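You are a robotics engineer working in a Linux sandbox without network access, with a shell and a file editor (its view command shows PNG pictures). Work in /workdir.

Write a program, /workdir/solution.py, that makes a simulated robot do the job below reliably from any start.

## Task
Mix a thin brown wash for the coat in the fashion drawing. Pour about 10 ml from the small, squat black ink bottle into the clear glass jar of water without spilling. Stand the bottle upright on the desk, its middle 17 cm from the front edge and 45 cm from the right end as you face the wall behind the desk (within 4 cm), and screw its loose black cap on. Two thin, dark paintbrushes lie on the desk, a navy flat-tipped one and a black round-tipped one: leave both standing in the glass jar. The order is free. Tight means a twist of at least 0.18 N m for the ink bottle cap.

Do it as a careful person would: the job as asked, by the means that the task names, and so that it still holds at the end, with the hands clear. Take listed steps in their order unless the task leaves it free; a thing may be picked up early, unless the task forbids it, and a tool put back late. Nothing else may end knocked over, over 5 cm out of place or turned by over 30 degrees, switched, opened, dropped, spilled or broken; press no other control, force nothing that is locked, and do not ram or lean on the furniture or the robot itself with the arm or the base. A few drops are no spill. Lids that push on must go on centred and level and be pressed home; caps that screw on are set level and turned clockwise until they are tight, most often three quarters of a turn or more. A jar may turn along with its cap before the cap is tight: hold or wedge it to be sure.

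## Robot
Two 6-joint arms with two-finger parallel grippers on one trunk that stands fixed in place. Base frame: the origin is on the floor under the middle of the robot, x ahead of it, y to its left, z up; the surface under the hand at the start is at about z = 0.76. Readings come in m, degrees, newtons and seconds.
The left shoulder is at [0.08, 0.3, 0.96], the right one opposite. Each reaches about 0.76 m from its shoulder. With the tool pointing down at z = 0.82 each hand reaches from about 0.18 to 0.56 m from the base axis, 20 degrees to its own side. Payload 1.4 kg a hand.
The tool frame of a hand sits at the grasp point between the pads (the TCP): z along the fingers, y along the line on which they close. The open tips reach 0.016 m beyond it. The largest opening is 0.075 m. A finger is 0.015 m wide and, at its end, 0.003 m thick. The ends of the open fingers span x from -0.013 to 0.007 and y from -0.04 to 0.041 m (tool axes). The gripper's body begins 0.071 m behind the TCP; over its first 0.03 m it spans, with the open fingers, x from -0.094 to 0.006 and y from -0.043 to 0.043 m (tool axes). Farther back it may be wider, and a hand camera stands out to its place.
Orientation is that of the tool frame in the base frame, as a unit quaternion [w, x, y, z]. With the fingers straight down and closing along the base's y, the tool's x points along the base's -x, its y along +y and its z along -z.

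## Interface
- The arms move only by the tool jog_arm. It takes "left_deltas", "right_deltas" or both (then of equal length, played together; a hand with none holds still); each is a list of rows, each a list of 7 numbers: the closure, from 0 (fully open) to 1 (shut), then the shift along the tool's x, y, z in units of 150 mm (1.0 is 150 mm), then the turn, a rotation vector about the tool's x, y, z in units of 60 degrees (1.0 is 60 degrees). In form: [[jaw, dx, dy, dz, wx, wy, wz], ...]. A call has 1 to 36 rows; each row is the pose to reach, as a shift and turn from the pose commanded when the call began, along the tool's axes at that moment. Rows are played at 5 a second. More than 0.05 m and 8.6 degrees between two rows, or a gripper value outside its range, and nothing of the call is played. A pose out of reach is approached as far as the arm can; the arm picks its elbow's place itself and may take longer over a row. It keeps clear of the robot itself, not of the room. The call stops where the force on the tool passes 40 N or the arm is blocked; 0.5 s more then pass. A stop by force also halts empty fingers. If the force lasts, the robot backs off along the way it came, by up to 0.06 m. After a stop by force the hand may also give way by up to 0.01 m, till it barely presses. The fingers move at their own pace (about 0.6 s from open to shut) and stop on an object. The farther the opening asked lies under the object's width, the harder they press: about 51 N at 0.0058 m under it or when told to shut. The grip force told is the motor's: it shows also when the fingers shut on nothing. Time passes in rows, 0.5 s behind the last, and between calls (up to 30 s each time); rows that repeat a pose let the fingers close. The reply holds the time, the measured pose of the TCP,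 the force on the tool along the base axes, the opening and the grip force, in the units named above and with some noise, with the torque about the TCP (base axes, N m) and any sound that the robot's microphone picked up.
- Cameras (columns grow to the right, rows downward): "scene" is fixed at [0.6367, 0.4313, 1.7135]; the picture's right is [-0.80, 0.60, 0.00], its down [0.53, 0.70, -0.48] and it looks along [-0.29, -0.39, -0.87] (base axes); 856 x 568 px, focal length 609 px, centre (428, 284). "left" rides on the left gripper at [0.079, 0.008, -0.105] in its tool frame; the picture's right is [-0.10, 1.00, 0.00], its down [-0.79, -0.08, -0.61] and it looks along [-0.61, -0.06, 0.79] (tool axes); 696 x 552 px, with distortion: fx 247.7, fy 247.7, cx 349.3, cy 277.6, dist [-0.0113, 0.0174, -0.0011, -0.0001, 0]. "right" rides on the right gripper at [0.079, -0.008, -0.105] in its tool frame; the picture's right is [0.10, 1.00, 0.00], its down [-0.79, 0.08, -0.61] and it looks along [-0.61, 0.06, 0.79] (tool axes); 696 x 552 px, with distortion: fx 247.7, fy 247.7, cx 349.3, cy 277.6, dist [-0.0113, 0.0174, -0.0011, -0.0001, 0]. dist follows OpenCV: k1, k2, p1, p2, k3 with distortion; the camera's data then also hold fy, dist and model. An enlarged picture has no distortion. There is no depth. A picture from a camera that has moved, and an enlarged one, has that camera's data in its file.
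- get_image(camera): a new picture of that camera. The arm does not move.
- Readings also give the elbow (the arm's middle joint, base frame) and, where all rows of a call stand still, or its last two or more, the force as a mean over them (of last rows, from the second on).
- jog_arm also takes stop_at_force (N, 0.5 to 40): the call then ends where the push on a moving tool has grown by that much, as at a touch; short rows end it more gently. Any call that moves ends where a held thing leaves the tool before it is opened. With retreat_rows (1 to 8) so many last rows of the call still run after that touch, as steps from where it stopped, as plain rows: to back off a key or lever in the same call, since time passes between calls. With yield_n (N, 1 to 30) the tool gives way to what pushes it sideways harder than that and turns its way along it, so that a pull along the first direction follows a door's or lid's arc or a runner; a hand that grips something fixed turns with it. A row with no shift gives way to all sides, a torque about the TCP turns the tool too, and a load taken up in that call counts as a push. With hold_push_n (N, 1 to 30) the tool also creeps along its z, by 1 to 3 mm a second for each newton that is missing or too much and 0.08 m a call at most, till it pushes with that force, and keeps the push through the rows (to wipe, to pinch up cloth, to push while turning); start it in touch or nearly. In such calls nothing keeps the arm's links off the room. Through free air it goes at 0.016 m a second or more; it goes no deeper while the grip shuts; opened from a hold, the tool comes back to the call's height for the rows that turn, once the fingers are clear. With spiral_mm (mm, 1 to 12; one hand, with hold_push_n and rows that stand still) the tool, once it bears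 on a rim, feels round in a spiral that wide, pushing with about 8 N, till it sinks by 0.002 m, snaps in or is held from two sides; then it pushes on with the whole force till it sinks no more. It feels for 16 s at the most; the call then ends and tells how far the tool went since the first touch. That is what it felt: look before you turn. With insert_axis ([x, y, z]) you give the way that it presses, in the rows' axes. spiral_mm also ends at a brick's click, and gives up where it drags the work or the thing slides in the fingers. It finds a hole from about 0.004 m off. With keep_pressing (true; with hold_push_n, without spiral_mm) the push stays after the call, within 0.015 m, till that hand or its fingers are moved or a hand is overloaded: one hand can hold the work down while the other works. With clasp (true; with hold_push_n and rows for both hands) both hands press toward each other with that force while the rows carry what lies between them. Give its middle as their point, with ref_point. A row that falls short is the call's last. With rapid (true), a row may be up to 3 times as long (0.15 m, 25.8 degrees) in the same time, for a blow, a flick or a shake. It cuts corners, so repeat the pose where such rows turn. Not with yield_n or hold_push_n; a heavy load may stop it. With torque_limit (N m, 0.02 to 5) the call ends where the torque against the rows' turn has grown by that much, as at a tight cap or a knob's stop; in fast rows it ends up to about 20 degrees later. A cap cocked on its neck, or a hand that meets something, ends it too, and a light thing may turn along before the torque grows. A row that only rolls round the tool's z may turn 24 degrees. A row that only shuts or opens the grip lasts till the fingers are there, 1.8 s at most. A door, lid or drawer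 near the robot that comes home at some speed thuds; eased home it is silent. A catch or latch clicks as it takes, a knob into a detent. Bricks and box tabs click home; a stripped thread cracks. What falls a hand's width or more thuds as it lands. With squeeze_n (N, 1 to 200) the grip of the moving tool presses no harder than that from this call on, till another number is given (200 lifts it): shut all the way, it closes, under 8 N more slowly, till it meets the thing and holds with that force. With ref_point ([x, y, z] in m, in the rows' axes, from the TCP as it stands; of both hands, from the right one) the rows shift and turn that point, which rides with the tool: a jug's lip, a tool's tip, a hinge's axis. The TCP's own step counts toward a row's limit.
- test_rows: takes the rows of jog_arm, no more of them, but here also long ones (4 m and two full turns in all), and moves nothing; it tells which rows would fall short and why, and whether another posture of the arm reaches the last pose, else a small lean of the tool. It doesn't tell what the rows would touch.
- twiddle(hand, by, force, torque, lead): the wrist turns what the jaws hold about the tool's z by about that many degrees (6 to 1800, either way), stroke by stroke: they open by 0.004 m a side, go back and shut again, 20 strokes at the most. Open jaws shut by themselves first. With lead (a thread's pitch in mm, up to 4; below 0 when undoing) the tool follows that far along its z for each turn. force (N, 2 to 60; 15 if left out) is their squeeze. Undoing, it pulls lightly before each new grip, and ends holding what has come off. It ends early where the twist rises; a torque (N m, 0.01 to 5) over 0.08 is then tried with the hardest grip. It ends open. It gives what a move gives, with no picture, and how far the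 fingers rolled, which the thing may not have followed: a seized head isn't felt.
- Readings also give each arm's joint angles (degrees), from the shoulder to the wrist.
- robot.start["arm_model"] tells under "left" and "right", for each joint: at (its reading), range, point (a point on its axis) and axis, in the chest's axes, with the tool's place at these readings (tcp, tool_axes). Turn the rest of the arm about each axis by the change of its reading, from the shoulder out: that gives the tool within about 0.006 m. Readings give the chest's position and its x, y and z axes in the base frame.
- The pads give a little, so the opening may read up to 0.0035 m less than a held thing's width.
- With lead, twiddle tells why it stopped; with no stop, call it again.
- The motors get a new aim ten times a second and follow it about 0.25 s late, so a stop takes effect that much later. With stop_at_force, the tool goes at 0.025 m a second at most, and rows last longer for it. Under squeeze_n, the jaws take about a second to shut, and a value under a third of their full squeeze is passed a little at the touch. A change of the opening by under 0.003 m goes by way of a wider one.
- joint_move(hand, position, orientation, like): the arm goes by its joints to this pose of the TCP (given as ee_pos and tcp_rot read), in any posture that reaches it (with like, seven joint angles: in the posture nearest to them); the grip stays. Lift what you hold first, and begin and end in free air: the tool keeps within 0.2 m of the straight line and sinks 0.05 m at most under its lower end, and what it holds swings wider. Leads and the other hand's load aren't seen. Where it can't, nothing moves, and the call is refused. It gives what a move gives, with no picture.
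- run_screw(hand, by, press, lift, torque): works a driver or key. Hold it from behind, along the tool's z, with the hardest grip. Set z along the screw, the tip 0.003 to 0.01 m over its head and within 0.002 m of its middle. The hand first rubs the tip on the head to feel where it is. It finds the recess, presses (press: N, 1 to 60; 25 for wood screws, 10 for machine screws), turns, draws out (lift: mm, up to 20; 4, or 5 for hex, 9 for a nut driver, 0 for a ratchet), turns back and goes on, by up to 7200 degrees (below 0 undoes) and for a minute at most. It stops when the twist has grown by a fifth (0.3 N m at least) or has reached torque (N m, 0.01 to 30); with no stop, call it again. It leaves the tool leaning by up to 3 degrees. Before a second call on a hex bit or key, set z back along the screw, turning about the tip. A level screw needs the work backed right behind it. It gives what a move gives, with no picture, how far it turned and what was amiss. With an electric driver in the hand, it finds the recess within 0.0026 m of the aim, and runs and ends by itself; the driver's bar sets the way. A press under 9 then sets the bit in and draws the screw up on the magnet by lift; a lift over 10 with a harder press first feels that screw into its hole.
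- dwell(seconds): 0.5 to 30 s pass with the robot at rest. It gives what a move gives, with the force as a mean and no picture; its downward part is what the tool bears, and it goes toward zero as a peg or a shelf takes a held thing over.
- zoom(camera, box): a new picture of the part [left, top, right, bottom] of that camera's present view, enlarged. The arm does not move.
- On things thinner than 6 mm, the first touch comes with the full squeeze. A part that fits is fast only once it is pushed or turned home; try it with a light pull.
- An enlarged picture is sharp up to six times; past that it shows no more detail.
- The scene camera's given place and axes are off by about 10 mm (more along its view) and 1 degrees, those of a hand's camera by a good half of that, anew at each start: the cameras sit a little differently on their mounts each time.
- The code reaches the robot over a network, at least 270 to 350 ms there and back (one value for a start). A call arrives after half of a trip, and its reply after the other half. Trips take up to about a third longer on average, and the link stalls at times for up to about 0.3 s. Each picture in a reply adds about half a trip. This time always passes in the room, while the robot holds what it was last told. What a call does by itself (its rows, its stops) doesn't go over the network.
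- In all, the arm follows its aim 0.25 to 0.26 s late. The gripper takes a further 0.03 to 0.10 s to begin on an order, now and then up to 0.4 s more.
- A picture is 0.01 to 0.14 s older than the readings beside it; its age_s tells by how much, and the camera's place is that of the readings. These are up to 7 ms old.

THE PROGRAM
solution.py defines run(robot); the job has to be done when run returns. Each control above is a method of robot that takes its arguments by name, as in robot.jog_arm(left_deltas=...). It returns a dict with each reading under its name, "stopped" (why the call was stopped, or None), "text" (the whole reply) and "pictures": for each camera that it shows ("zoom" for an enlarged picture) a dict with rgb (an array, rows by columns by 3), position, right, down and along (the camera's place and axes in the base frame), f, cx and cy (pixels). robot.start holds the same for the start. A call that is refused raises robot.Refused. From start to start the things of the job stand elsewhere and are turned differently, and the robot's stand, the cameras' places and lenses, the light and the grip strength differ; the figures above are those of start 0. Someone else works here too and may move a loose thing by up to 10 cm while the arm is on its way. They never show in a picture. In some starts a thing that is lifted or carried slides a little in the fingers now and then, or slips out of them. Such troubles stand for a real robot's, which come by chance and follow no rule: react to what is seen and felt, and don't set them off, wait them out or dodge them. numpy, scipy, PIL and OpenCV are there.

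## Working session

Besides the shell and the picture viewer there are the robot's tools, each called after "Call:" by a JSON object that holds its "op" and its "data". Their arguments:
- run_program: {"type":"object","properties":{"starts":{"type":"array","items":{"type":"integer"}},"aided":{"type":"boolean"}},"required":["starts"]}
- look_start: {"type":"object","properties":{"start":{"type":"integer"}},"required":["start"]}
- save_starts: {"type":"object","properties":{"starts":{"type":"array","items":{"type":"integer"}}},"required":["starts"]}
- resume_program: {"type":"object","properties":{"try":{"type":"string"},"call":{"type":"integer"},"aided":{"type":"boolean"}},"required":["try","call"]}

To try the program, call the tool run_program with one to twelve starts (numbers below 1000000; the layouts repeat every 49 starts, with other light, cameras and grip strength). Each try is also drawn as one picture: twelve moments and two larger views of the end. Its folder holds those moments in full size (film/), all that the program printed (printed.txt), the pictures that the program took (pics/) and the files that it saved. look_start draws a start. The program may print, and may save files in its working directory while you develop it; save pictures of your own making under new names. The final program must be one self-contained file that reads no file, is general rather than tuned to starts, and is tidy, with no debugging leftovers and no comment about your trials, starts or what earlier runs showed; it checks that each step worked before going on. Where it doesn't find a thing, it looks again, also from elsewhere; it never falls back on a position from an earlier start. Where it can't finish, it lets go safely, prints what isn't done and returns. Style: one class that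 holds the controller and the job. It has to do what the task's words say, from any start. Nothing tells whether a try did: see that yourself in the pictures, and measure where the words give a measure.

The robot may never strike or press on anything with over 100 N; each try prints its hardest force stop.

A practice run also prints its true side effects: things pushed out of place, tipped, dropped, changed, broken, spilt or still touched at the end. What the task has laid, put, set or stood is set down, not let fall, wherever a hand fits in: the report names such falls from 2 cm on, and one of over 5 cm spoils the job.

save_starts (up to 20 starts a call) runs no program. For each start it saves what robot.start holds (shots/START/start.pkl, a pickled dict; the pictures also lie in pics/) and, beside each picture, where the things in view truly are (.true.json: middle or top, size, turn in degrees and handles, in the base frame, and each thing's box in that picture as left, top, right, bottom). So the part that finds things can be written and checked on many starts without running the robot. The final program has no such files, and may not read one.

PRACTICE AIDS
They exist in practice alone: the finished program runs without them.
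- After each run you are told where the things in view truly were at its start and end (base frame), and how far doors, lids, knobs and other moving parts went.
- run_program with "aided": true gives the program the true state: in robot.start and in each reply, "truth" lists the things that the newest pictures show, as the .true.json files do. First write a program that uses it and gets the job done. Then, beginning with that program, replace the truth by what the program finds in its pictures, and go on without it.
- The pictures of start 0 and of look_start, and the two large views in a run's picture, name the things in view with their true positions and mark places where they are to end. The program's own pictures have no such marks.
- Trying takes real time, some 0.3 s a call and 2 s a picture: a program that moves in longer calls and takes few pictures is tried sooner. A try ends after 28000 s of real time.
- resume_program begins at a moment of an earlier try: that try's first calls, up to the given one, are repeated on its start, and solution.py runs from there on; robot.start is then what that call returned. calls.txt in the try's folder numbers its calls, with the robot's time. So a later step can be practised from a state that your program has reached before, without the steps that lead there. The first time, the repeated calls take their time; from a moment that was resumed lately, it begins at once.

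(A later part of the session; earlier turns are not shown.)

```bash
cd /workdir && cat src/70_handle.py
```

```text
    # ------------------------------------------------------------ keeping track of the things

    def note(self, name, T):
        """Records where a thing stands or lies; None takes it off the desk."""
        self.where.pop(name, None)
        self.posts.pop(name, None)
        if T is not None:
            self.where[name] = T
            if name in POSTS:
                self.posts[name] = (T[:3, 3], *POSTS[name])

    def place(self, name):
        """Where a thing is; the desk is searched again if that is not known."""
        for _ in range(2):
            if name not in self.where:
                self.look_around()
        if name not in self.where:
            raise RuntimeError(f'the {name} is not to be seen')
        return self.where[name][:3, 3]

    def shape(self, name):
        if name in BRUSHES:
            return rod(*BRUSHES[name][1:3])
        return CAP if name == 'cap' else CAPPED if 'cap on' in self.done else BOTTLE

    def spot_jar(self, views, near=None):
        guesses = [] if near is None else [on_desk(near, self.level - DESK)]
        water = find_jar(views, search_plan(self.desk, 0.002, near), self.level, guesses)
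        if water is not None:
            self.level = water[2]
            self.note('jar', pose(p=on_desk(water)))
        return water is not None

    def take_stock(self, views):
        """Finds the things that the job still needs, and maps the clutter around them."""
        self.where.clear()
        self.spot_jar(views)
        hiding = [(self.place('jar'), JAR_RADIUS + 0.003, self.level + 0.003)] if 'jar' in self.where else []
        bottle = find_bottle(views, search_plan(self.desk, 0.002), self.shape('bottle'), hiding)
        if bottle is not None:
            self.note('bottle', pose(p=bottle))
            hiding.append(self.posts['bottle'])
        if 'cap on' not in self.done:
            self.note('cap', find_cap(views, search_plan(self.desk, 0.001), hiding))
        lying_about = [name for name in BRUSHES if name not in self.done]
        for name, T in find_brushes(views, search_plan(self.desk, 0.001, depth=0.44), lying_about, hiding).items():
            self.note(name, T)
        bare, known = from_above(views, self.plan, 0.004, ('desk',), hiding)
        x, y, _ = np.moveaxis(apply(inv(self.desk), self.plan.points), -1, 0)
        clutter = ndimage.binary_opening((bare < 0.5) & known)
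        for centre, radius, _ in self.posts.values():
            clutter &= np.linalg.norm(self.plan.points - centre, axis=-1) > 1.2 * radius
        self.gaps = ndimage.distance_transform_edt(~clutter & (x > 0) & (y > 0)).astype(np.float32) * self.plan.step
        self.floor = LOW_FLOOR

    def look_around(self):
        """Searches the desk with all three cameras."""
        for hand in SIDE:
            self.park(hand)
        self.floor = HIGH_FLOOR
        views = self.scene_tiles()
        for hand in SIDE:
            views += self.tour(hand, 5)
            self.park(hand)
        self.take_stock(views)

    def observe(self, hand, point):
        """A picture of a point from above, taken by a free hand; as a list, empty if the hand cannot get there."""
        n = 3000
        R = leaning(self.random.uniform(-180, 180, n), self.random.uniform(-20, 50, n))
        sight = unit(np.c_[self.random.normal(0, 0.45, (n, 2)), -np.ones(n)])
        cameras = point - sight * self.random.uniform(0.2, 0.3, (n, 1))
        poses = pose(R, cameras - R @ self.mount(hand)[:3, 3])
        seen = apply(inv(poses @ self.mount(hand)), point)
        poses = poses[(np.abs(seen[:, 0]) < 0.7 * seen[:, 2]) & (np.abs(seen[:, 1] / seen[:, 2] + 0.45) < 0.25)]
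        score = self.ease(hand, poses[:, None], least=0.03)
        if not len(score) or score.max() < 0:
            return []
        self.travel(hand, poses[np.argmax(score)])
        self.call('dwell', seconds=0.5)
        return [self.look(hand)]

    def confirm_jar(self, helper):
        """Looks whether the jar still stands where it did; tells how far it has been moved."""
        before = self.place('jar')
        view = self.zoom('scene', self.scene, around(before + 0.06 * EZ, 0.15), 140)
        views = [] if view is None else [view]
        if not self.spot_jar(views, before):
            views += self.observe(helper, before + 0.06 * EZ)
            self.park(helper)
            if not self.spot_jar(views, before):
                raise RuntimeError('the jar is not where it was')
        return np.linalg.norm(self.place('jar') - before)

    def close_up(self, hand, name, T, spread, reach=0.006):
        """A thing's pose as a hand's camera shows it enlarged; None if it is not about there."""
        balls = COVERS[name]
        corners = np.concatenate([around(apply(T, along * EZ), radius + 0.015) for along, radius in balls])
        view = self.zoom(hand, self.camera(hand), corners, 116)
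        if view is None:
            return None
        T, support = fit_shape([view], T, self.shape(name), spread, reach, least=0.25)
        return T if support > 0.35 else None

    def recheck(self, hand, name):
        """Measures a thing on the desk anew from close by."""
        before = self.where[name]
        T = self.close_up(hand, name, before, (3, 0, 0, 0, 4, 1) if name in BRUSHES else (0, 0, 0, 5, 5, 1.5))
        if T is None or np.linalg.norm((T - before)[:3, 3]) > 0.012:
            raise RuntimeError(f'the {name} is not where it was')
        self.note(name, T)

    # ------------------------------------------------------------ choosing poses

    def ease(self, hand, poses, opening=None, ignore=(), least=0.002, **options):
        """How comfortably an arm takes every pose of each row, up to 2; far below zero where it cannot."""
        q = self.solve(hand, poses)
        joints = joint_room(q).min(1)
        room, good = np.full(len(q), -1.0), joints > 2
        if good.any():
            each = self.room(hand, q[good].reshape(-1, 6), opening, ignore, **options)
            room[good] = each.reshape(good.sum(), -1).min(1)
        return np.where(room > least, np.minimum(joints / 15, 1) + np.minimum(room / (least + 0.023), 1), -99)

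    def gap(self, points, ignore=()):
        """The free room on the desk around points."""
        gap = sample(self.gaps, cells(self.plan, points))
        for name, (centre, radius, _) in self.posts.items():
            if name not in ignore:
                gap = np.minimum(gap, np.linalg.norm((points - centre)[..., :2], axis=-1) - radius)
        return gap

    def grasps(self, name, leans):
        """Tool poses for taking a thing off the desk, from all sides."""
        place, T = self.place(name), self.where[name]
        if name in BRUSHES:
            back, lean, along = grid((0, 180), leans, np.linspace(0.125, BRUSHES[name][2] - 0.014, 3))
            return pinches(on_desk(apply(T, along[:, None] * EZ), 0.0003), leaning(heading_of(T[:3, 2]) + back, lean))
        R = leaning(*grid(np.arange(-180, 180, 5), leans))
        return pinches(on_desk(place, 0.003), R) if name == 'cap' else pose(R, on_desk(place, 0.018) - R @ PAD)

    def best_grasp(self, hand, name, poses, width=None):
        """The score of the best grasp, and that grasp; fingers that would come down on clutter count against it."""
        opening = (width or WIDTHS[name]) + CLEARANCE
        points = apply(poses, finger_points(opening))
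        low = points[..., 2] < DESK + 0.011
        crowded = (low * np.clip(1 - self.gap(points, [name]) / 0.003, 0, 1)).sum(1) / np.maximum(low.sum(1), 1)
        score = self.ease(hand, np.stack([poses, hover(poses)], 1), opening, ('desk', 'other', name))
        score -= 4 * crowded * (name not in BRUSHES)
        return score.max(), poses[np.argmax(score)]

    def best_stand(self, hand, held, spots, bonus):
        """The score of the best way to put a thing down on one of the spots, and the tool's pose for it."""
        index, heading = grid(np.arange(len(spots)), np.arange(-180, 180, 15.0))
        poses = pose(rot(EZ, heading), spots[index] * (1, 1, 0)) @ held.rest @ inv(held.T)
        gap = self.gap(apply(poses @ held.T, COVERS[held.name][:, :1] * EZ), [held.name]) - COVERS[held.name][:, 1]
        rough = np.where(gap.min(1) > 0.002, np.minimum(joint_room(self.solve(hand, poses)) / 15, 1) + bonus[index], -99)
        best = np.argsort(-rough)[:400]
        score = self.ease(hand, np.stack([poses[best], hover(poses[best])], 1), held.width + 0.02,
                          ('desk', 'other', held.name), loaded=False)
        score += np.where(rough[best] > -50, bonus[index[best]] + np.minimum(gap[best].min(1) / 0.02, 1), -99)
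        return score.max(), poses[best[np.argmax(score)]]

    def free_spots(self, name):
        spots = on_desk(np.stack(grid(np.arange(0.2, 0.66, 0.025), np.arange(-0.55, 0.55, 0.025)), -1))
        return spots[(self.gap(spots, [name]) > 0.035) & (apply(inv(self.desk), spots)[:, 0] > 0.06)]

    def or_near(self, name, spots, bonus):
        """Adds all free spots to the wanted ones as second best, the nearer to those the better."""
        others = self.free_spots(name)
        return np.r_[spots, others], np.r_[bonus - bonus.max(), -5 - 8 * cdist(others, spots).min(1)]

    def sweeps(self, hand, spots):
        """For a hand that turns a cap over each spot: the heading to begin at, and how far it can turn from there."""
        headings = heading_of(spots - shoulder(hand))[:, None] + np.arange(105, -106, -15)
        poses = pose(leaning(headings, 0 * headings), spots[:, None] + 0.058 * EZ).reshape(-1, 4, 4)
        free = self.ease(hand, np.stack([poses, shifted(poses, 0.09 * EZ)], 1), 0.045, ('bottle', 'cap', 'other'),
                         0.012, loaded=False).reshape(headings.shape) > 0
        runs = free.astype(int)
        for k in range(runs.shape[1] - 2, -1, -1):
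            runs[:, k] *= 1 + runs[:, k + 1]
        return headings[np.arange(len(spots)), runs.argmax(1)], 15.0 * (runs.max(1) - 1)

    def working_spots(self, hand, name):
        """Spots where a hand can work on a thing from above, and how good they are."""
        spots = self.free_spots(name)
        reach = np.linalg.norm((spots - shoulder(hand))[:, :2], axis=1)
        spots, reach = spots[reach < 0.5], reach[reach < 0.5]
        bonus = self.sweeps(hand, spots)[1] / 70 - 5 * np.abs(reach - 0.37) if len(spots) else reach
        for other in {'bottle', 'cap'} & set(self.where) - {name}:
            bonus += 10 * np.minimum(np.linalg.norm(spots - self.place(other), axis=1) - 0.16, 0)
        return spots[bonus > 1], bonus[bonus > 1]

    def best_meeting(self, hand, poses, takes, opening, bonus):
        """The row of poses of one hand that goes best with the other hand's taking hold, as its index."""
        other = OTHER[hand]
        q, p = self.solve(hand, poses), self.solve(other, np.stack([takes, backed(takes, 0.05)], 1))
        rough = np.minimum(np.minimum(joint_room(q).min(1), joint_room(p).min(1)) / 15, 1)
        rough = np.where(rough > 0.2, rough + bonus, -99)
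        best = np.argsort(-rough)[:300]
        room = np.minimum(self.room(hand, q[best].reshape(-1, 6), ignore=('other',)).reshape(len(best), -1).min(1),
                          self.room(other, p[best].reshape(-1, 6), opening, ('other',)).reshape(len(best), -1).min(1))
        score = rough[best] + np.where(room > 0.01, np.minimum(room / 0.03, 1), -99)
        for k in best[np.argsort(-score)[:np.sum(score > -9)]]:
            if min(self.room(other, p[k], opening, loaded=False, other=mine).min() for mine in q[k]) > 0.003:
                return k
        raise RuntimeError('the hands find no place to meet')

    # ------------------------------------------------------------ taking and leaving

    @staticmethod
    def grasped(name, T, tool, width, rest=None):
        """The record of a thing in the hand: its pose in the tool frame, and how it would rest at the origin."""
        held = between_pads(inv(tool) @ T)
        if rest is None:
            x = unit(np.cross(tool[:3, 1], T[:3, 2]))
            rest = pose(np.c_[x, np.cross(T[:3, 2], x), T[:3, 2]], T[2, 3] * EZ)
        return SimpleNamespace(name=name, T=held, width=width, reached=width, rest=rest)

    def hold(self, hand, name, T, width, squeeze, rest=None):
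        """Shuts the fingers on a thing at T; rest is its pose on the desk, if it is not lying there now."""
        reached = self.grip(hand, 0, squeeze, 7)
        if not max(width - 0.005, 0.0008) < reached < width + 0.003:
            self.grip(hand, min(width + 0.02, OPEN))
            raise RuntimeError(f'the {hand} hand has missed the {name}')
        self.held[hand] = self.grasped(name, T, self.tcp(hand), width, rest)
        self.held[hand].reached = reached

    def holding(self, hand):
        """Whether a hand still has what it took."""
        if self.held[hand] and self.opening(hand) < max(0.4 * self.held[hand].reached, self.held[hand].reached - 0.008):
            self.held[hand] = None
        return self.held[hand] is not None

    def check_hold(self, hand):
        name = self.held[hand].name
        if not self.holding(hand):
            raise RuntimeError(f'the {name} has slipped out of the {hand} hand')

    def measure_held(self, hand):
        """Sees how a thing sits between the fingers: it can slide along them and swivel about their line."""
        self.check_hold(hand)
        held = self.held[hand]
        T = self.close_up(hand, held.name, self.tcp(hand) @ held.T, (0.3, 3, 0, 4, 0.5, 4), 0.008)
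        if T is not None:
            held.T = inv(self.tcp(hand)) @ T
        return T is not None

    def approach(self, hand, name, grasp, opening):
        """Brings the fingers to a thing on the desk, looking again on the way; gives the pose to grasp it from."""
        relative = inv(self.where[name]) @ grasp
        self.jaw[hand] = opening
        self.travel(hand, hover(grasp))
        self.settle(hand, hover(grasp), 0.002)
        self.look(hand)
        self.recheck(hand, name)
        self.shift(hand, shifted(self.where[name] @ relative, 0.004 * EZ), tolerance=0.0012)
        return self.where[name] @ relative

    def pick(self, hand, name, grasp, width=None, squeeze=27):
        width = width or WIDTHS[name]
        opening = width + CLEARANCE
        self.park(OTHER[hand])
        self.confirm_jar(OTHER[hand])
        relative = inv(self.where[name]) @ grasp
        self.approach(hand, name, grasp, opening)
        if name not in BRUSHES:
            self.recheck(hand, name)
        T = self.where[name]
        self.shift(hand, T @ relative, 0.15, tolerance=0.0008, point=TIP * EZ)
        self.hold(hand, name, T, width, squeeze)
        self.note(name, None)
        self.shift(hand, hover(self.tcp(hand), 0.01), 0.3)
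        self.check_hold(hand)

    def put(self, hand, spots, bonus):
        """Sets what a hand holds down on the best of the spots, or near them, and draws the hand back."""
        held = self.held[hand]
        score, T = self.best_stand(hand, held, *self.or_near(held.name, spots, bonus))
        if score < -50:
            raise RuntimeError(f'the {hand} hand finds no place for the {held.name}')
        self.travel(hand, hover(T), level=held.name == 'bottle' and 'cap on' not in self.done, speed=0.7)
        self.shift(hand, shifted(T, 0.005 * EZ), 0.3, tolerance=0.0015)
        self.shift(hand, shifted(T, -0.001 * EZ), 0.1)
        self.bear_down(hand, 4)
        self.bear_down(hand, 0.5)
        self.check_hold(hand)
        rest = self.tcp(hand) @ held.T
        self.let_go(hand)
        self.note(held.name, shifted(pose(rot(EZ, heading_of(rest[:3, 1]) - heading_of(held.rest[:3, 1]))) @ held.rest,
                                     rest[:3, 3] * (1, 1, 0)))
        self.shift(hand, hover(self.tcp(hand)))

    def carry(self, name, spots, bonus):
        """Brings a thing to a good one of the spots; where no hand can do that at once, it goes there in stages."""
        if not len(spots):
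            raise RuntimeError(f'there is no free place for the {name}')
        good = bonus > bonus.max() - 1.2
        spots, bonus = spots[good], bonus[good]
        for _ in range(3):
            if cdist(spots, [on_desk(self.place(name))]).min() < 0.02:
                return
            plans, wishes = [(-99, None, None)], self.or_near(name, spots, bonus)
            for hand in SIDE:
                for lean in (0, 15, 30, 42, 49, 54):
                    score, grasp = self.best_grasp(hand, name, self.grasps(name, [lean]))
                    if score > -9:
                        score += self.best_stand(hand, self.grasped(name, self.where[name], grasp, WIDTHS[name]), *wishes)[0]
                        plans.append((score - lean / 100, hand, grasp))
            score, hand, grasp = max(plans, key=lambda plan: plan[0])
            if score < -50:
                break
            self.pick(hand, name, grasp)
            self.put(hand, spots, bonus)
        raise RuntimeError(f'the {name} cannot be brought to its place')

    def bear_down(self, hand, force):
        """Changes the force with which a hand presses down; it eases off where it has got to."""
        aim = self.aim[hand] if force > self.press[hand] else self.joints(hand)
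        self.send(hand, [aim] * (3 + int(abs(force - self.press[hand]) / 4)), press=force)

    def let_go(self, hand):
        self.grip(hand, min(self.held[hand].width + 0.022, OPEN), rows=4)
        self.held[hand] = None
        if self.press[hand]:
            self.bear_down(hand, 0)

    def shift(self, hand, T, speed=0.4, **options):
        stopped = self.slide(hand, T, speed, **options)
        if stopped:
            raise RuntimeError(f'the {hand} hand was stopped: {stopped}')
```

```bash
cd /workdir && cat src/80_job.py src/90_run.py
```

```text
    # ------------------------------------------------------------ the bottle

    def pouring(self, hand, held, heading, tilt):
        """Tool poses that tip the bottle's mouth down over the jar, away from a heading. While the bottle is
        nearly upright it stays beside the jar, on the shoulder's side."""
        jar, t = self.place('jar'), np.radians(tilt)[..., None]
        home = (shoulder(hand) - jar) * (1, 1, 0)
        aside = max(np.linalg.norm(home) - 0.44, 0.08) * np.maximum(1 - t / np.radians(50), 0) * unit(home)
        height = JAR_HEIGHT + 0.009 + BOTTLE_HEIGHT * np.maximum(np.cos(t), 0) + (BOTTLE_WIDTH / 2 + LIP[0]) * np.sin(t)
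        R = rot(EZ, heading) @ rot(EY, -tilt)
        return pose(R, jar + aside + 0.006 * rot(EZ, heading)[..., 0] + height * EZ - R @ LIP) @ inv(held.T)

    def best_pour(self, hand, held):
        """The score of the best heading to pour from, and that heading."""
        heading, tilt = np.meshgrid(np.arange(-180, 180, 7.5), (0, 15, 30, 45, 60, 75, POUR_TILT + 3), indexing='ij')
        poses = self.pouring(hand, held, heading, tilt)
        score = self.ease(hand, poses, BOTTLE_WIDTH, ('bottle', 'other'), 0.004, loaded=False)
        score -= np.nan_to_num(np.abs(np.diff(self.solve(hand, poses), axis=1)).max((1, 2))) / 40
        return score.max(), heading[np.argmax(score), 0]

    def pour_plan(self):
        """The hand that pours and its grasp, after bringing the bottle nearer if need be."""
        for _ in range(2):
            plans = []
            for hand, lean in zip(*grid(list(SIDE), (-8, 0, 8))):
                poses = self.grasps('bottle', [lean])
                score, grasp = self.best_grasp(hand, 'bottle', poses)
                pour = self.best_pour(hand, self.grasped('bottle', self.where['bottle'], poses[0], BOTTLE_WIDTH))[0]
                plans.append((score + pour - abs(lean) / 30, pour, str(hand), grasp))
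            score, _, hand, grasp = max(plans, key=lambda plan: plan[0])
            if score > -9:
                return hand, grasp
            _, pour, hand, _ = max(plans, key=lambda plan: plan[1])
            if pour < -9:
                break
            self.carry('bottle', *self.working_spots(hand, 'bottle'))
        raise RuntimeError('no hand can pour from the bottle into the jar')

    def tip(self, hand, heading, tilt, speed):
        """Tips the bottle on from where it is."""
        now = np.degrees(np.arccos((self.tcp(hand) @ self.held[hand].T)[2, 2]))
        tilts = np.linspace(now, tilt, 3 + int(abs(tilt - now)))
        path = self.solve(hand, self.pouring(hand, self.held[hand], np.full(len(tilts), heading), tilts))
        if joint_room(path).min() < -2 or self.follow(hand, np.r_[[self.joints(hand)], path[1:]], speed):
            raise RuntimeError('the bottle cannot be tipped')

    def pour(self):
        hand, grasp = self.pour_plan()
        self.pick(hand, 'bottle', grasp)
        for _ in range(4):
            self.measure_held(hand)
            score, heading = self.best_pour(hand, self.held[hand])
            if score < -9:
                raise RuntimeError('the bottle cannot be brought over the jar')
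            self.travel(hand, self.pouring(hand, self.held[hand], heading, np.zeros(())), level=True, speed=0.7)
            if self.confirm_jar(OTHER[hand]) < 0.004:
                break
        try:
            self.measure_held(hand)
            self.tip(hand, heading, 55, 0.6)
            if not self.measure_held(hand) or self.confirm_jar(OTHER[hand]) > 0.006:
                raise RuntimeError('the bottle is not safely over the jar')
            self.tip(hand, heading, 70, 0.3)
            self.settle(hand, self.pouring(hand, self.held[hand], heading, np.array(70.0)), 0.002)
            self.done.add('poured')
            self.tip(hand, heading, POUR_TILT, 0.06)
            self.call('dwell', seconds=6)
            self.measure_held(hand)
        finally:
            if self.holding(hand):
                self.tip(hand, heading, 0, 0.6)
        self.put(hand, *self.screwing_spots()[1:])

    # ------------------------------------------------------------ the cap

    def nearest_hand(self, point):
        return min(SIDE, key=lambda hand: np.linalg.norm(shoulder(hand) - point))

    def screwing_spots(self):
        """The hand that is to turn the cap, the spots where it can, and how good they are."""
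        goal = apply(self.desk, GOAL)
        for hand in (self.nearest_hand(goal), OTHER[self.nearest_hand(goal)]):
            spots, bonus = self.working_spots(hand, 'bottle')
            if len(spots):
                return hand, spots, bonus - 2 * np.linalg.norm(spots - goal, axis=1)
        raise RuntimeError('there is no free place for the bottle')

    def drag_cap(self, hand):
        """Draws a far cap nearer with the shut fingertips, the hand lying on its side."""
        cap = on_desk(self.place('cap'))
        toward = heading_of(cap - shoulder(hand))
        heading, lean, roll = grid(toward + np.arange(-30, 31, 10), np.arange(45, 71, 2.5), (-90, 90))
        R, way = leaning(heading, lean) @ rot(EZ, roll), rot(EZ, heading)[..., 0]
        poses = pose(R, cap + 0.004 * way + 0.0065 * EZ - TIP * R[..., 2])
        ends = shifted(poses, -0.08 * way)
        score = self.ease(hand, np.stack([poses, shifted(poses, 0.025 * EZ - 0.01 * way), ends], 1), 0,
                          ('desk', 'other', 'cap'))
        track = cap - way[:, None] * np.linspace(0.02, 0.08, 7)[:, None]
        score += np.minimum(self.gap(track, ['cap']) / 0.02, 1).mean(1) - lean / 40
        if score.max() < -9:
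            raise RuntimeError('the cap is out of reach')
        k = np.argmax(score)
        self.park(OTHER[hand])
        self.jaw[hand] = 0
        self.travel(hand, shifted(poses[k], 0.04 * EZ - 0.05 * way[k]))
        self.look(hand)
        self.recheck(hand, 'cap')
        begin = shifted(poses[k], on_desk(self.place('cap')) - cap)
        self.shift(hand, shifted(begin, 0.015 * EZ), tolerance=0.0015, point=TIP * EZ)
        self.shift(hand, begin, 0.15, tolerance=0.001, point=TIP * EZ)
        self.shift(hand, shifted(begin, -0.08 * way[k]), 0.15)
        self.shift(hand, shifted(self.tcp(hand), 0.012 * EZ + 0.004 * way[k]), 0.15)
        self.shift(hand, shifted(self.tcp(hand), 0.03 * EZ - 0.02 * way[k]))
        self.note('cap', shifted(self.where['cap'], -0.073 * way[k]))
        self.recheck(hand, 'cap')

    def hand_over(self, hand):
        """Passes the cap to the other hand, which takes it from its closed top."""
        other, held, n = OTHER[hand], self.held[hand], 40000
        R = leaning(self.random.uniform(-150, 150, n), self.random.uniform(0, 100, n))
        gives = pose(R @ rot(EZ, self.random.uniform(-180, 180, n)),
                     self.random.uniform((0.24, -0.16, DESK + 0.04), (0.55, 0.16, DESK + 0.19), (n, 3)))
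        takes = pose(rot(EZ, self.random.choice((-90, 90), n)), (BITE - TIP) * EZ)
        k = self.best_meeting(hand, np.stack([gives, backed(gives, 0.05)], 1), gives @ held.T @ takes, 0.045,
                              3 * (DESK - gives[:, 2, 3]))
        self.travel(hand, gives[k])
        self.measure_held(hand)
        self.take_from(hand, takes[k], CAP_WIDTH, 30, pose(leaning(0, 0), (DESK + CAP_HEIGHT) * EZ))
        self.let_go(hand)
        self.shift(hand, backed(self.tcp(hand), 0.05))
        self.check_hold(other)
        self.park(hand)

    def take_from(self, hand, take, width, squeeze, rest):
        """The other hand takes hold of what a hand holds, at a pose in that thing's frame."""
        other, held = OTHER[hand], self.held[hand]
        self.jaw[other] = width + 0.02
        self.travel(other, backed(self.tcp(hand) @ held.T @ take, 0.05))
        self.measure_held(hand)
        T = self.tcp(hand) @ held.T
        self.shift(other, backed(T @ take, 0.025), tolerance=0.0015)
        self.shift(other, T @ take, 0.25, tolerance=0.0008)
        self.hold(other, held.name, T, width, squeeze, rest)

    def over_neck(self, hand, heading, height):
        """Tool poses that hold the cap level over the bottle, with its top at a height."""
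        return pose(leaning(heading, 0), on_desk(self.place('bottle'), height)) @ inv(self.held[hand].T)

    def turn_cap(self, hand, T, by, speed=1.0):
        """Turns a hand clockwise, seen from the top of a cap whose pose is T."""
        poses = T @ pose(rot(EZ, np.linspace(0, by, 3 + int(abs(by) / 2)))) @ inv(T) @ self.tcp(hand)
        stopped = self.follow(hand, self.solve(hand, poses), speed)
        if stopped:
            raise RuntimeError(f'the {hand} hand cannot turn the cap: {stopped}')

    def set_cap_on(self, hand, heading):
        """Lays the cap on the bottle's neck and presses it home."""
        self.travel(hand, self.over_neck(hand, heading, 0.14))
        if not self.measure_held(hand) or tilt_of(self.held[hand].T) > 8:
            raise RuntimeError('the cap does not sit well in the hand')
        self.look(hand)
        self.recheck(hand, 'bottle')
        self.shift(hand, self.over_neck(hand, heading, 0.085), 0.6)
        self.recheck(hand, 'bottle')
        rim = apply(self.held[hand].T, CAP_HEIGHT * EZ)
        self.shift(hand, self.over_neck(hand, heading, 0.065), tolerance=0.0006, point=rim)
        self.shift(hand, self.over_neck(hand, heading, 0.053), 0.15)
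        self.bear_down(hand, 6)
        self.bear_down(hand, 14)
        if (self.tcp(hand) @ self.held[hand].T)[2, 3] > DESK + 0.0555:
            self.bear_down(hand, 0)
            self.shift(hand, self.over_neck(hand, heading, 0.1), 0.3)
            return False
        return True

    def run_cap_down(self, hand, heading, sweep):
        """Turns the cap, pressing on it, till it has sunk along the thread; the desk holds the bottle meanwhile."""
        held, total, sunk = self.held[hand], 0, 0
        while True:
            top = (self.tcp(hand) @ held.T)[2, 3]
            for k in np.arange(30, sweep + 1, 30):
                T = self.tcp(hand) @ held.T
                poses = pose(leaning(heading - k + np.linspace(30, 0, 16), 0), T[:3, 3]) @ inv(held.T)
                if self.follow(hand, self.solve(hand, poses)):
                    raise RuntimeError('the cap cannot be turned')
                total += 30
            sunk += top - (self.tcp(hand) @ held.T)[2, 3]
            self.bear_down(hand, 0)
            T = self.tcp(hand) @ held.T
            self.let_go(hand)
            self.note('bottle', pose(p=on_desk(T[:3, 3])))
            if total >= 400 and sunk > 0.0016 or total > 900:
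                return sunk > 0.0016
            self.turn_cap(hand, pose(leaning(0, 0), T[:3, 3]), -30 * (sweep // 30))
            self.settle(hand, pose(leaning(heading, 0), T[:3, 3]) @ inv(held.T))
            self.hold(hand, 'cap', self.tcp(hand) @ held.T, CAP_WIDTH, 40, held.rest)
            self.bear_down(hand, 14)

    def fetch_cap(self, hand):
        """Gets the cap into a hand, open side away from it; the other hand helps to turn it over."""
        for _ in range(5):
            cap = self.place('cap')
            if self.where['cap'][2, 2] < 0:
                score, grasp = self.best_grasp(hand, 'cap', self.grasps('cap', [0]))
                if score > 0:
                    return self.pick(hand, 'cap', grasp)
                self.carry('cap', *self.working_spots(hand, 'cap'))
                continue
            picker = OTHER[hand] if np.linalg.norm((cap - shoulder(OTHER[hand]))[:2]) < 0.76 else hand
            score, grasp = self.best_grasp(picker, 'cap', self.grasps('cap', np.arange(0, 53, 2.5)))
            if score < 0:
                self.drag_cap(picker)
                continue
            self.pick(picker, 'cap', grasp)
            self.measure_held(picker)
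            self.hand_over(picker)
            if picker != hand:
                return
            self.put(OTHER[hand], *self.working_spots(hand, 'cap'))
        raise RuntimeError('the cap cannot be grasped')

    def screw_cap_on(self):
        hand, spots, bonus = self.screwing_spots()
        if self.sweeps(hand, on_desk(self.place('bottle'))[None])[1][0] < 120:
            self.carry('bottle', spots, bonus)
        self.fetch_cap(hand)
        heading, sweep = (values[0] for values in self.sweeps(hand, on_desk(self.place('bottle'))[None]))
        if not any(self.set_cap_on(hand, heading) for _ in range(3)):
            raise RuntimeError('the cap does not go over the neck')
        self.done.add('cap on')
        screwed = self.run_cap_down(hand, heading, sweep)
        self.shift(hand, shifted(self.tcp(hand), 0.05 * EZ))
        if not screwed:
            raise RuntimeError('the cap has not taken the thread')

    def twist(self, hand):
        return -np.dot(self.now[hand + '_torque'], self.tcp(hand)[:3, 2])

    def tighten_cap(self):
        """Lifts the bottle by its cap, so that the other hand can hold it from the side, and turns the cap tight."""
        hand, spots, bonus = self.screwing_spots()
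        if self.sweeps(hand, on_desk(self.place('bottle'))[None])[1][0] < 30:
            self.carry('bottle', spots, bonus)
        grasps = pose(leaning(np.arange(-180, 180, 7.5), 0), on_desk(self.place('bottle'), CAPPED_HEIGHT - BITE + TIP))
        self.pick(hand, 'bottle', self.best_grasp(hand, 'bottle', grasps, CAP_WIDTH)[1], CAP_WIDTH, 45)
        other, held, n = OTHER[hand], self.held[hand], 40000
        if not self.measure_held(hand):
            raise RuntimeError('the bottle has not come up with its cap')
        tilt = self.random.uniform(0, 35, n)
        R = rot(EZ, self.random.uniform(-180, 180, n)) @ rot(EY, tilt) @ rot(EZ, self.random.uniform(-180, 180, n))
        bottles = pose(R, self.random.uniform((0.24, -0.25, DESK + 0.02), (0.56, 0.25, DESK + 0.15), (n, 3)))
        R = leaning(self.random.choice((-110, 70), n) + self.random.uniform(-15, 15, n), self.random.uniform(75, 105, n))
        R = R @ rot(EZ, self.random.choice((0, 180), n))
        takes = pose(R, 0.0135 * EZ - R @ PAD)
        turns = bottles[:, None] @ pose(rot(EZ, (0, -20, -40))) @ inv(held.T)
        k = self.best_meeting(hand, turns, bottles @ takes, BOTTLE_WIDTH + 0.02, 5 * (DESK - bottles[:, 2, 3]) - tilt / 100)
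        self.travel(hand, turns[k, 0], speed=0.7)
        self.take_from(hand, takes[k], BOTTLE_WIDTH, 50, held.rest)
        for _ in range(15):
            T = self.tcp(hand) @ held.T @ pose(leaning(0, 0))
            for turn in range(5, 41, 5):
                self.turn_cap(hand, T, 5, 0.4)
                if self.twist(hand) > TIGHT:
                    self.done.add('cap tight')
                    break
            self.send(hand, [self.joints(hand)] * 3)
            if 'cap tight' in self.done:
                break
            self.grip(hand, CAP_WIDTH + 0.012)
            self.turn_cap(hand, T, -turn)
            self.hold(hand, 'bottle', self.tcp(hand) @ held.T, CAP_WIDTH, 45, held.rest)
        self.let_go(other)
        self.shift(other, backed(self.tcp(other), 0.05))
        self.park(other)
        self.measure_held(hand)
        self.put(hand, *self.goal_spots())
        if 'cap tight' not in self.done:
            raise RuntimeError('the cap does not get tight')

    def goal_spots(self):
        offsets = np.stack(grid(*[np.linspace(-0.02, 0.02, 5)] * 2, [0]), -1)
        return apply(self.desk, GOAL + offsets), -100 * np.linalg.norm(offsets, axis=1)

    def stand_bottle(self):
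        self.carry('bottle', *self.goal_spots())
        self.done.add('bottle placed')

    # ------------------------------------------------------------ the brushes

    def dips(self):
        """Poses of a brush that stands in the jar, leaning a little toward the rim, spun about itself in every way."""
        azimuth, tilt, spin = grid(np.arange(0, 360, 45), (7, 15, 23), np.arange(0, 360, 15))
        tips = self.place('jar') - 0.065 * np.tan(np.radians(tilt))[:, None] * rot(EZ, azimuth)[..., 0]
        return pose(rot(EZ, azimuth) @ rot(EY, tilt) @ rot(EZ, spin - azimuth), tips + (JAR_FLOOR + 0.002) * EZ)

    def best_dip(self, hand, held):
        """The score of the best way to stand a brush in the jar, and the tool's poses: above, in and drawn back."""
        dips = self.dips()
        inside = dips @ inv(held.T)
        poses = np.stack([shifted(inside, 0.125 * dips[:, :3, 2]), inside, backed(inside, 0.03, 0.02)], 1)
        rough = np.minimum(joint_room(self.solve(hand, poses)).min(1) / 15, 1) - tilt_of(dips) / 60
        best = np.argsort(-rough + self.random.uniform(0, 0.3, len(rough)))[:60]
        score = self.ease(hand, poses[best], 0.02, ('other',), 0.005, loaded=False) - tilt_of(dips[best]) / 60
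        return score.max(), poses[best[np.argmax(score)]]

    def brush_plan(self, name):
        """The score of the best grasp from which a brush can be stood in the jar, the hand and that grasp."""
        self.place(name)
        plans = [(-99, None, None)]
        for hand in SIDE:
            grasps = self.grasps(name, np.arange(-30, 51, 10))
            scores = self.ease(hand, np.stack([grasps, hover(grasps)], 1), 0.017, ('desk', 'other'))
            for score, grasp in zip(scores[scores > 0], grasps[scores > 0]):
                score += self.best_dip(hand, self.grasped(name, self.where[name], grasp, 2 * BRUSH_RADIUS))[0]
                plans.append((score - tilt_of(grasp) / 100, hand, grasp))
        return max(plans, key=lambda plan: plan[0])

    def see_standing(self, hand):
        """How many brushes stand in the jar; they become obstacles."""
        jar = self.place('jar')
        views = self.observe(hand, jar + 0.1 * EZ)
        self.park(hand)
        views.append(self.zoom('scene', self.scene, around(jar + 0.1 * EZ, 0.11), 140))
        found = find_standing([view for view in views if view is not None], jar)
        for k, T in enumerate(found):
            for along in (0.125, 0.14, 0.16) + (0.18, 0.2) * (len(found) > 1):
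                point = apply(T, along * EZ)
                self.posts[f'handle {k} {along}'] = (point, 0.006, point[2])
        return len(found)

    def stand_brush(self, name):
        score, hand, grasp = self.brush_plan(name)
        if score < -9:
            raise RuntimeError(f'no hand can take the {name} to the jar')
        self.pick(hand, name, grasp)
        for _ in range(4):
            self.measure_held(hand)
            score, (above, inside, away) = self.best_dip(hand, self.held[hand])
            if score < -9:
                raise RuntimeError(f'the {name} cannot be brought into the jar')
            self.travel(hand, above, speed=0.8)
            if self.confirm_jar(OTHER[hand]) < 0.004:
                break
        self.check_hold(hand)
        self.settle(hand, above, 0.002)
        self.shift(hand, inside, 0.35, tolerance=0.002)
        self.let_go(hand)
        self.shift(hand, away, 0.3)
        self.done.add(name)
        if self.see_standing(hand) < len(self.done & set(BRUSHES)):
            print('brush not seen')

    # ------------------------------------------------------------ the job

    def recover(self):
        """Sets down what the hands hold, draws them back and looks at the desk anew."""
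        for hand in SIDE:
            self.anchor(hand)
        if all(self.holding(hand) for hand in SIDE):
            hand = max(SIDE, key=lambda hand: self.held[hand].width)
            self.let_go(hand)
            self.slide(hand, backed(self.tcp(hand), 0.05))
        for hand in sorted(SIDE, key=self.holding):
            if self.holding(hand):
                spots = self.free_spots(self.held[hand].name)
                self.put(hand, spots, -5 * np.linalg.norm(spots - self.tcp(hand)[:3, 3], axis=1))
            elif self.tcp(hand)[2, 3] < DESK + 0.07:
                self.slide(hand, hover(self.tcp(hand)))
            self.park(hand)
        self.look_around()

    def work(self):
        steps = (('poured', self.pour), ('cap on', self.screw_cap_on), ('cap tight', self.tighten_cap),
                 ('bottle placed', self.stand_bottle), *((name, lambda name=name: self.stand_brush(name)) for name in BRUSHES))
        self.take_stock(self.survey())
        for goal, step in steps:
            for _ in range(5):
                if goal in self.done:
                    break
                try:
                    step()
                except RuntimeError as trouble:
                    print(f'Trying again: {trouble}.')
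                    self.recover()
        for hand in SIDE:
            self.park(hand)


def run(robot):
    InkWash(robot).work()
```

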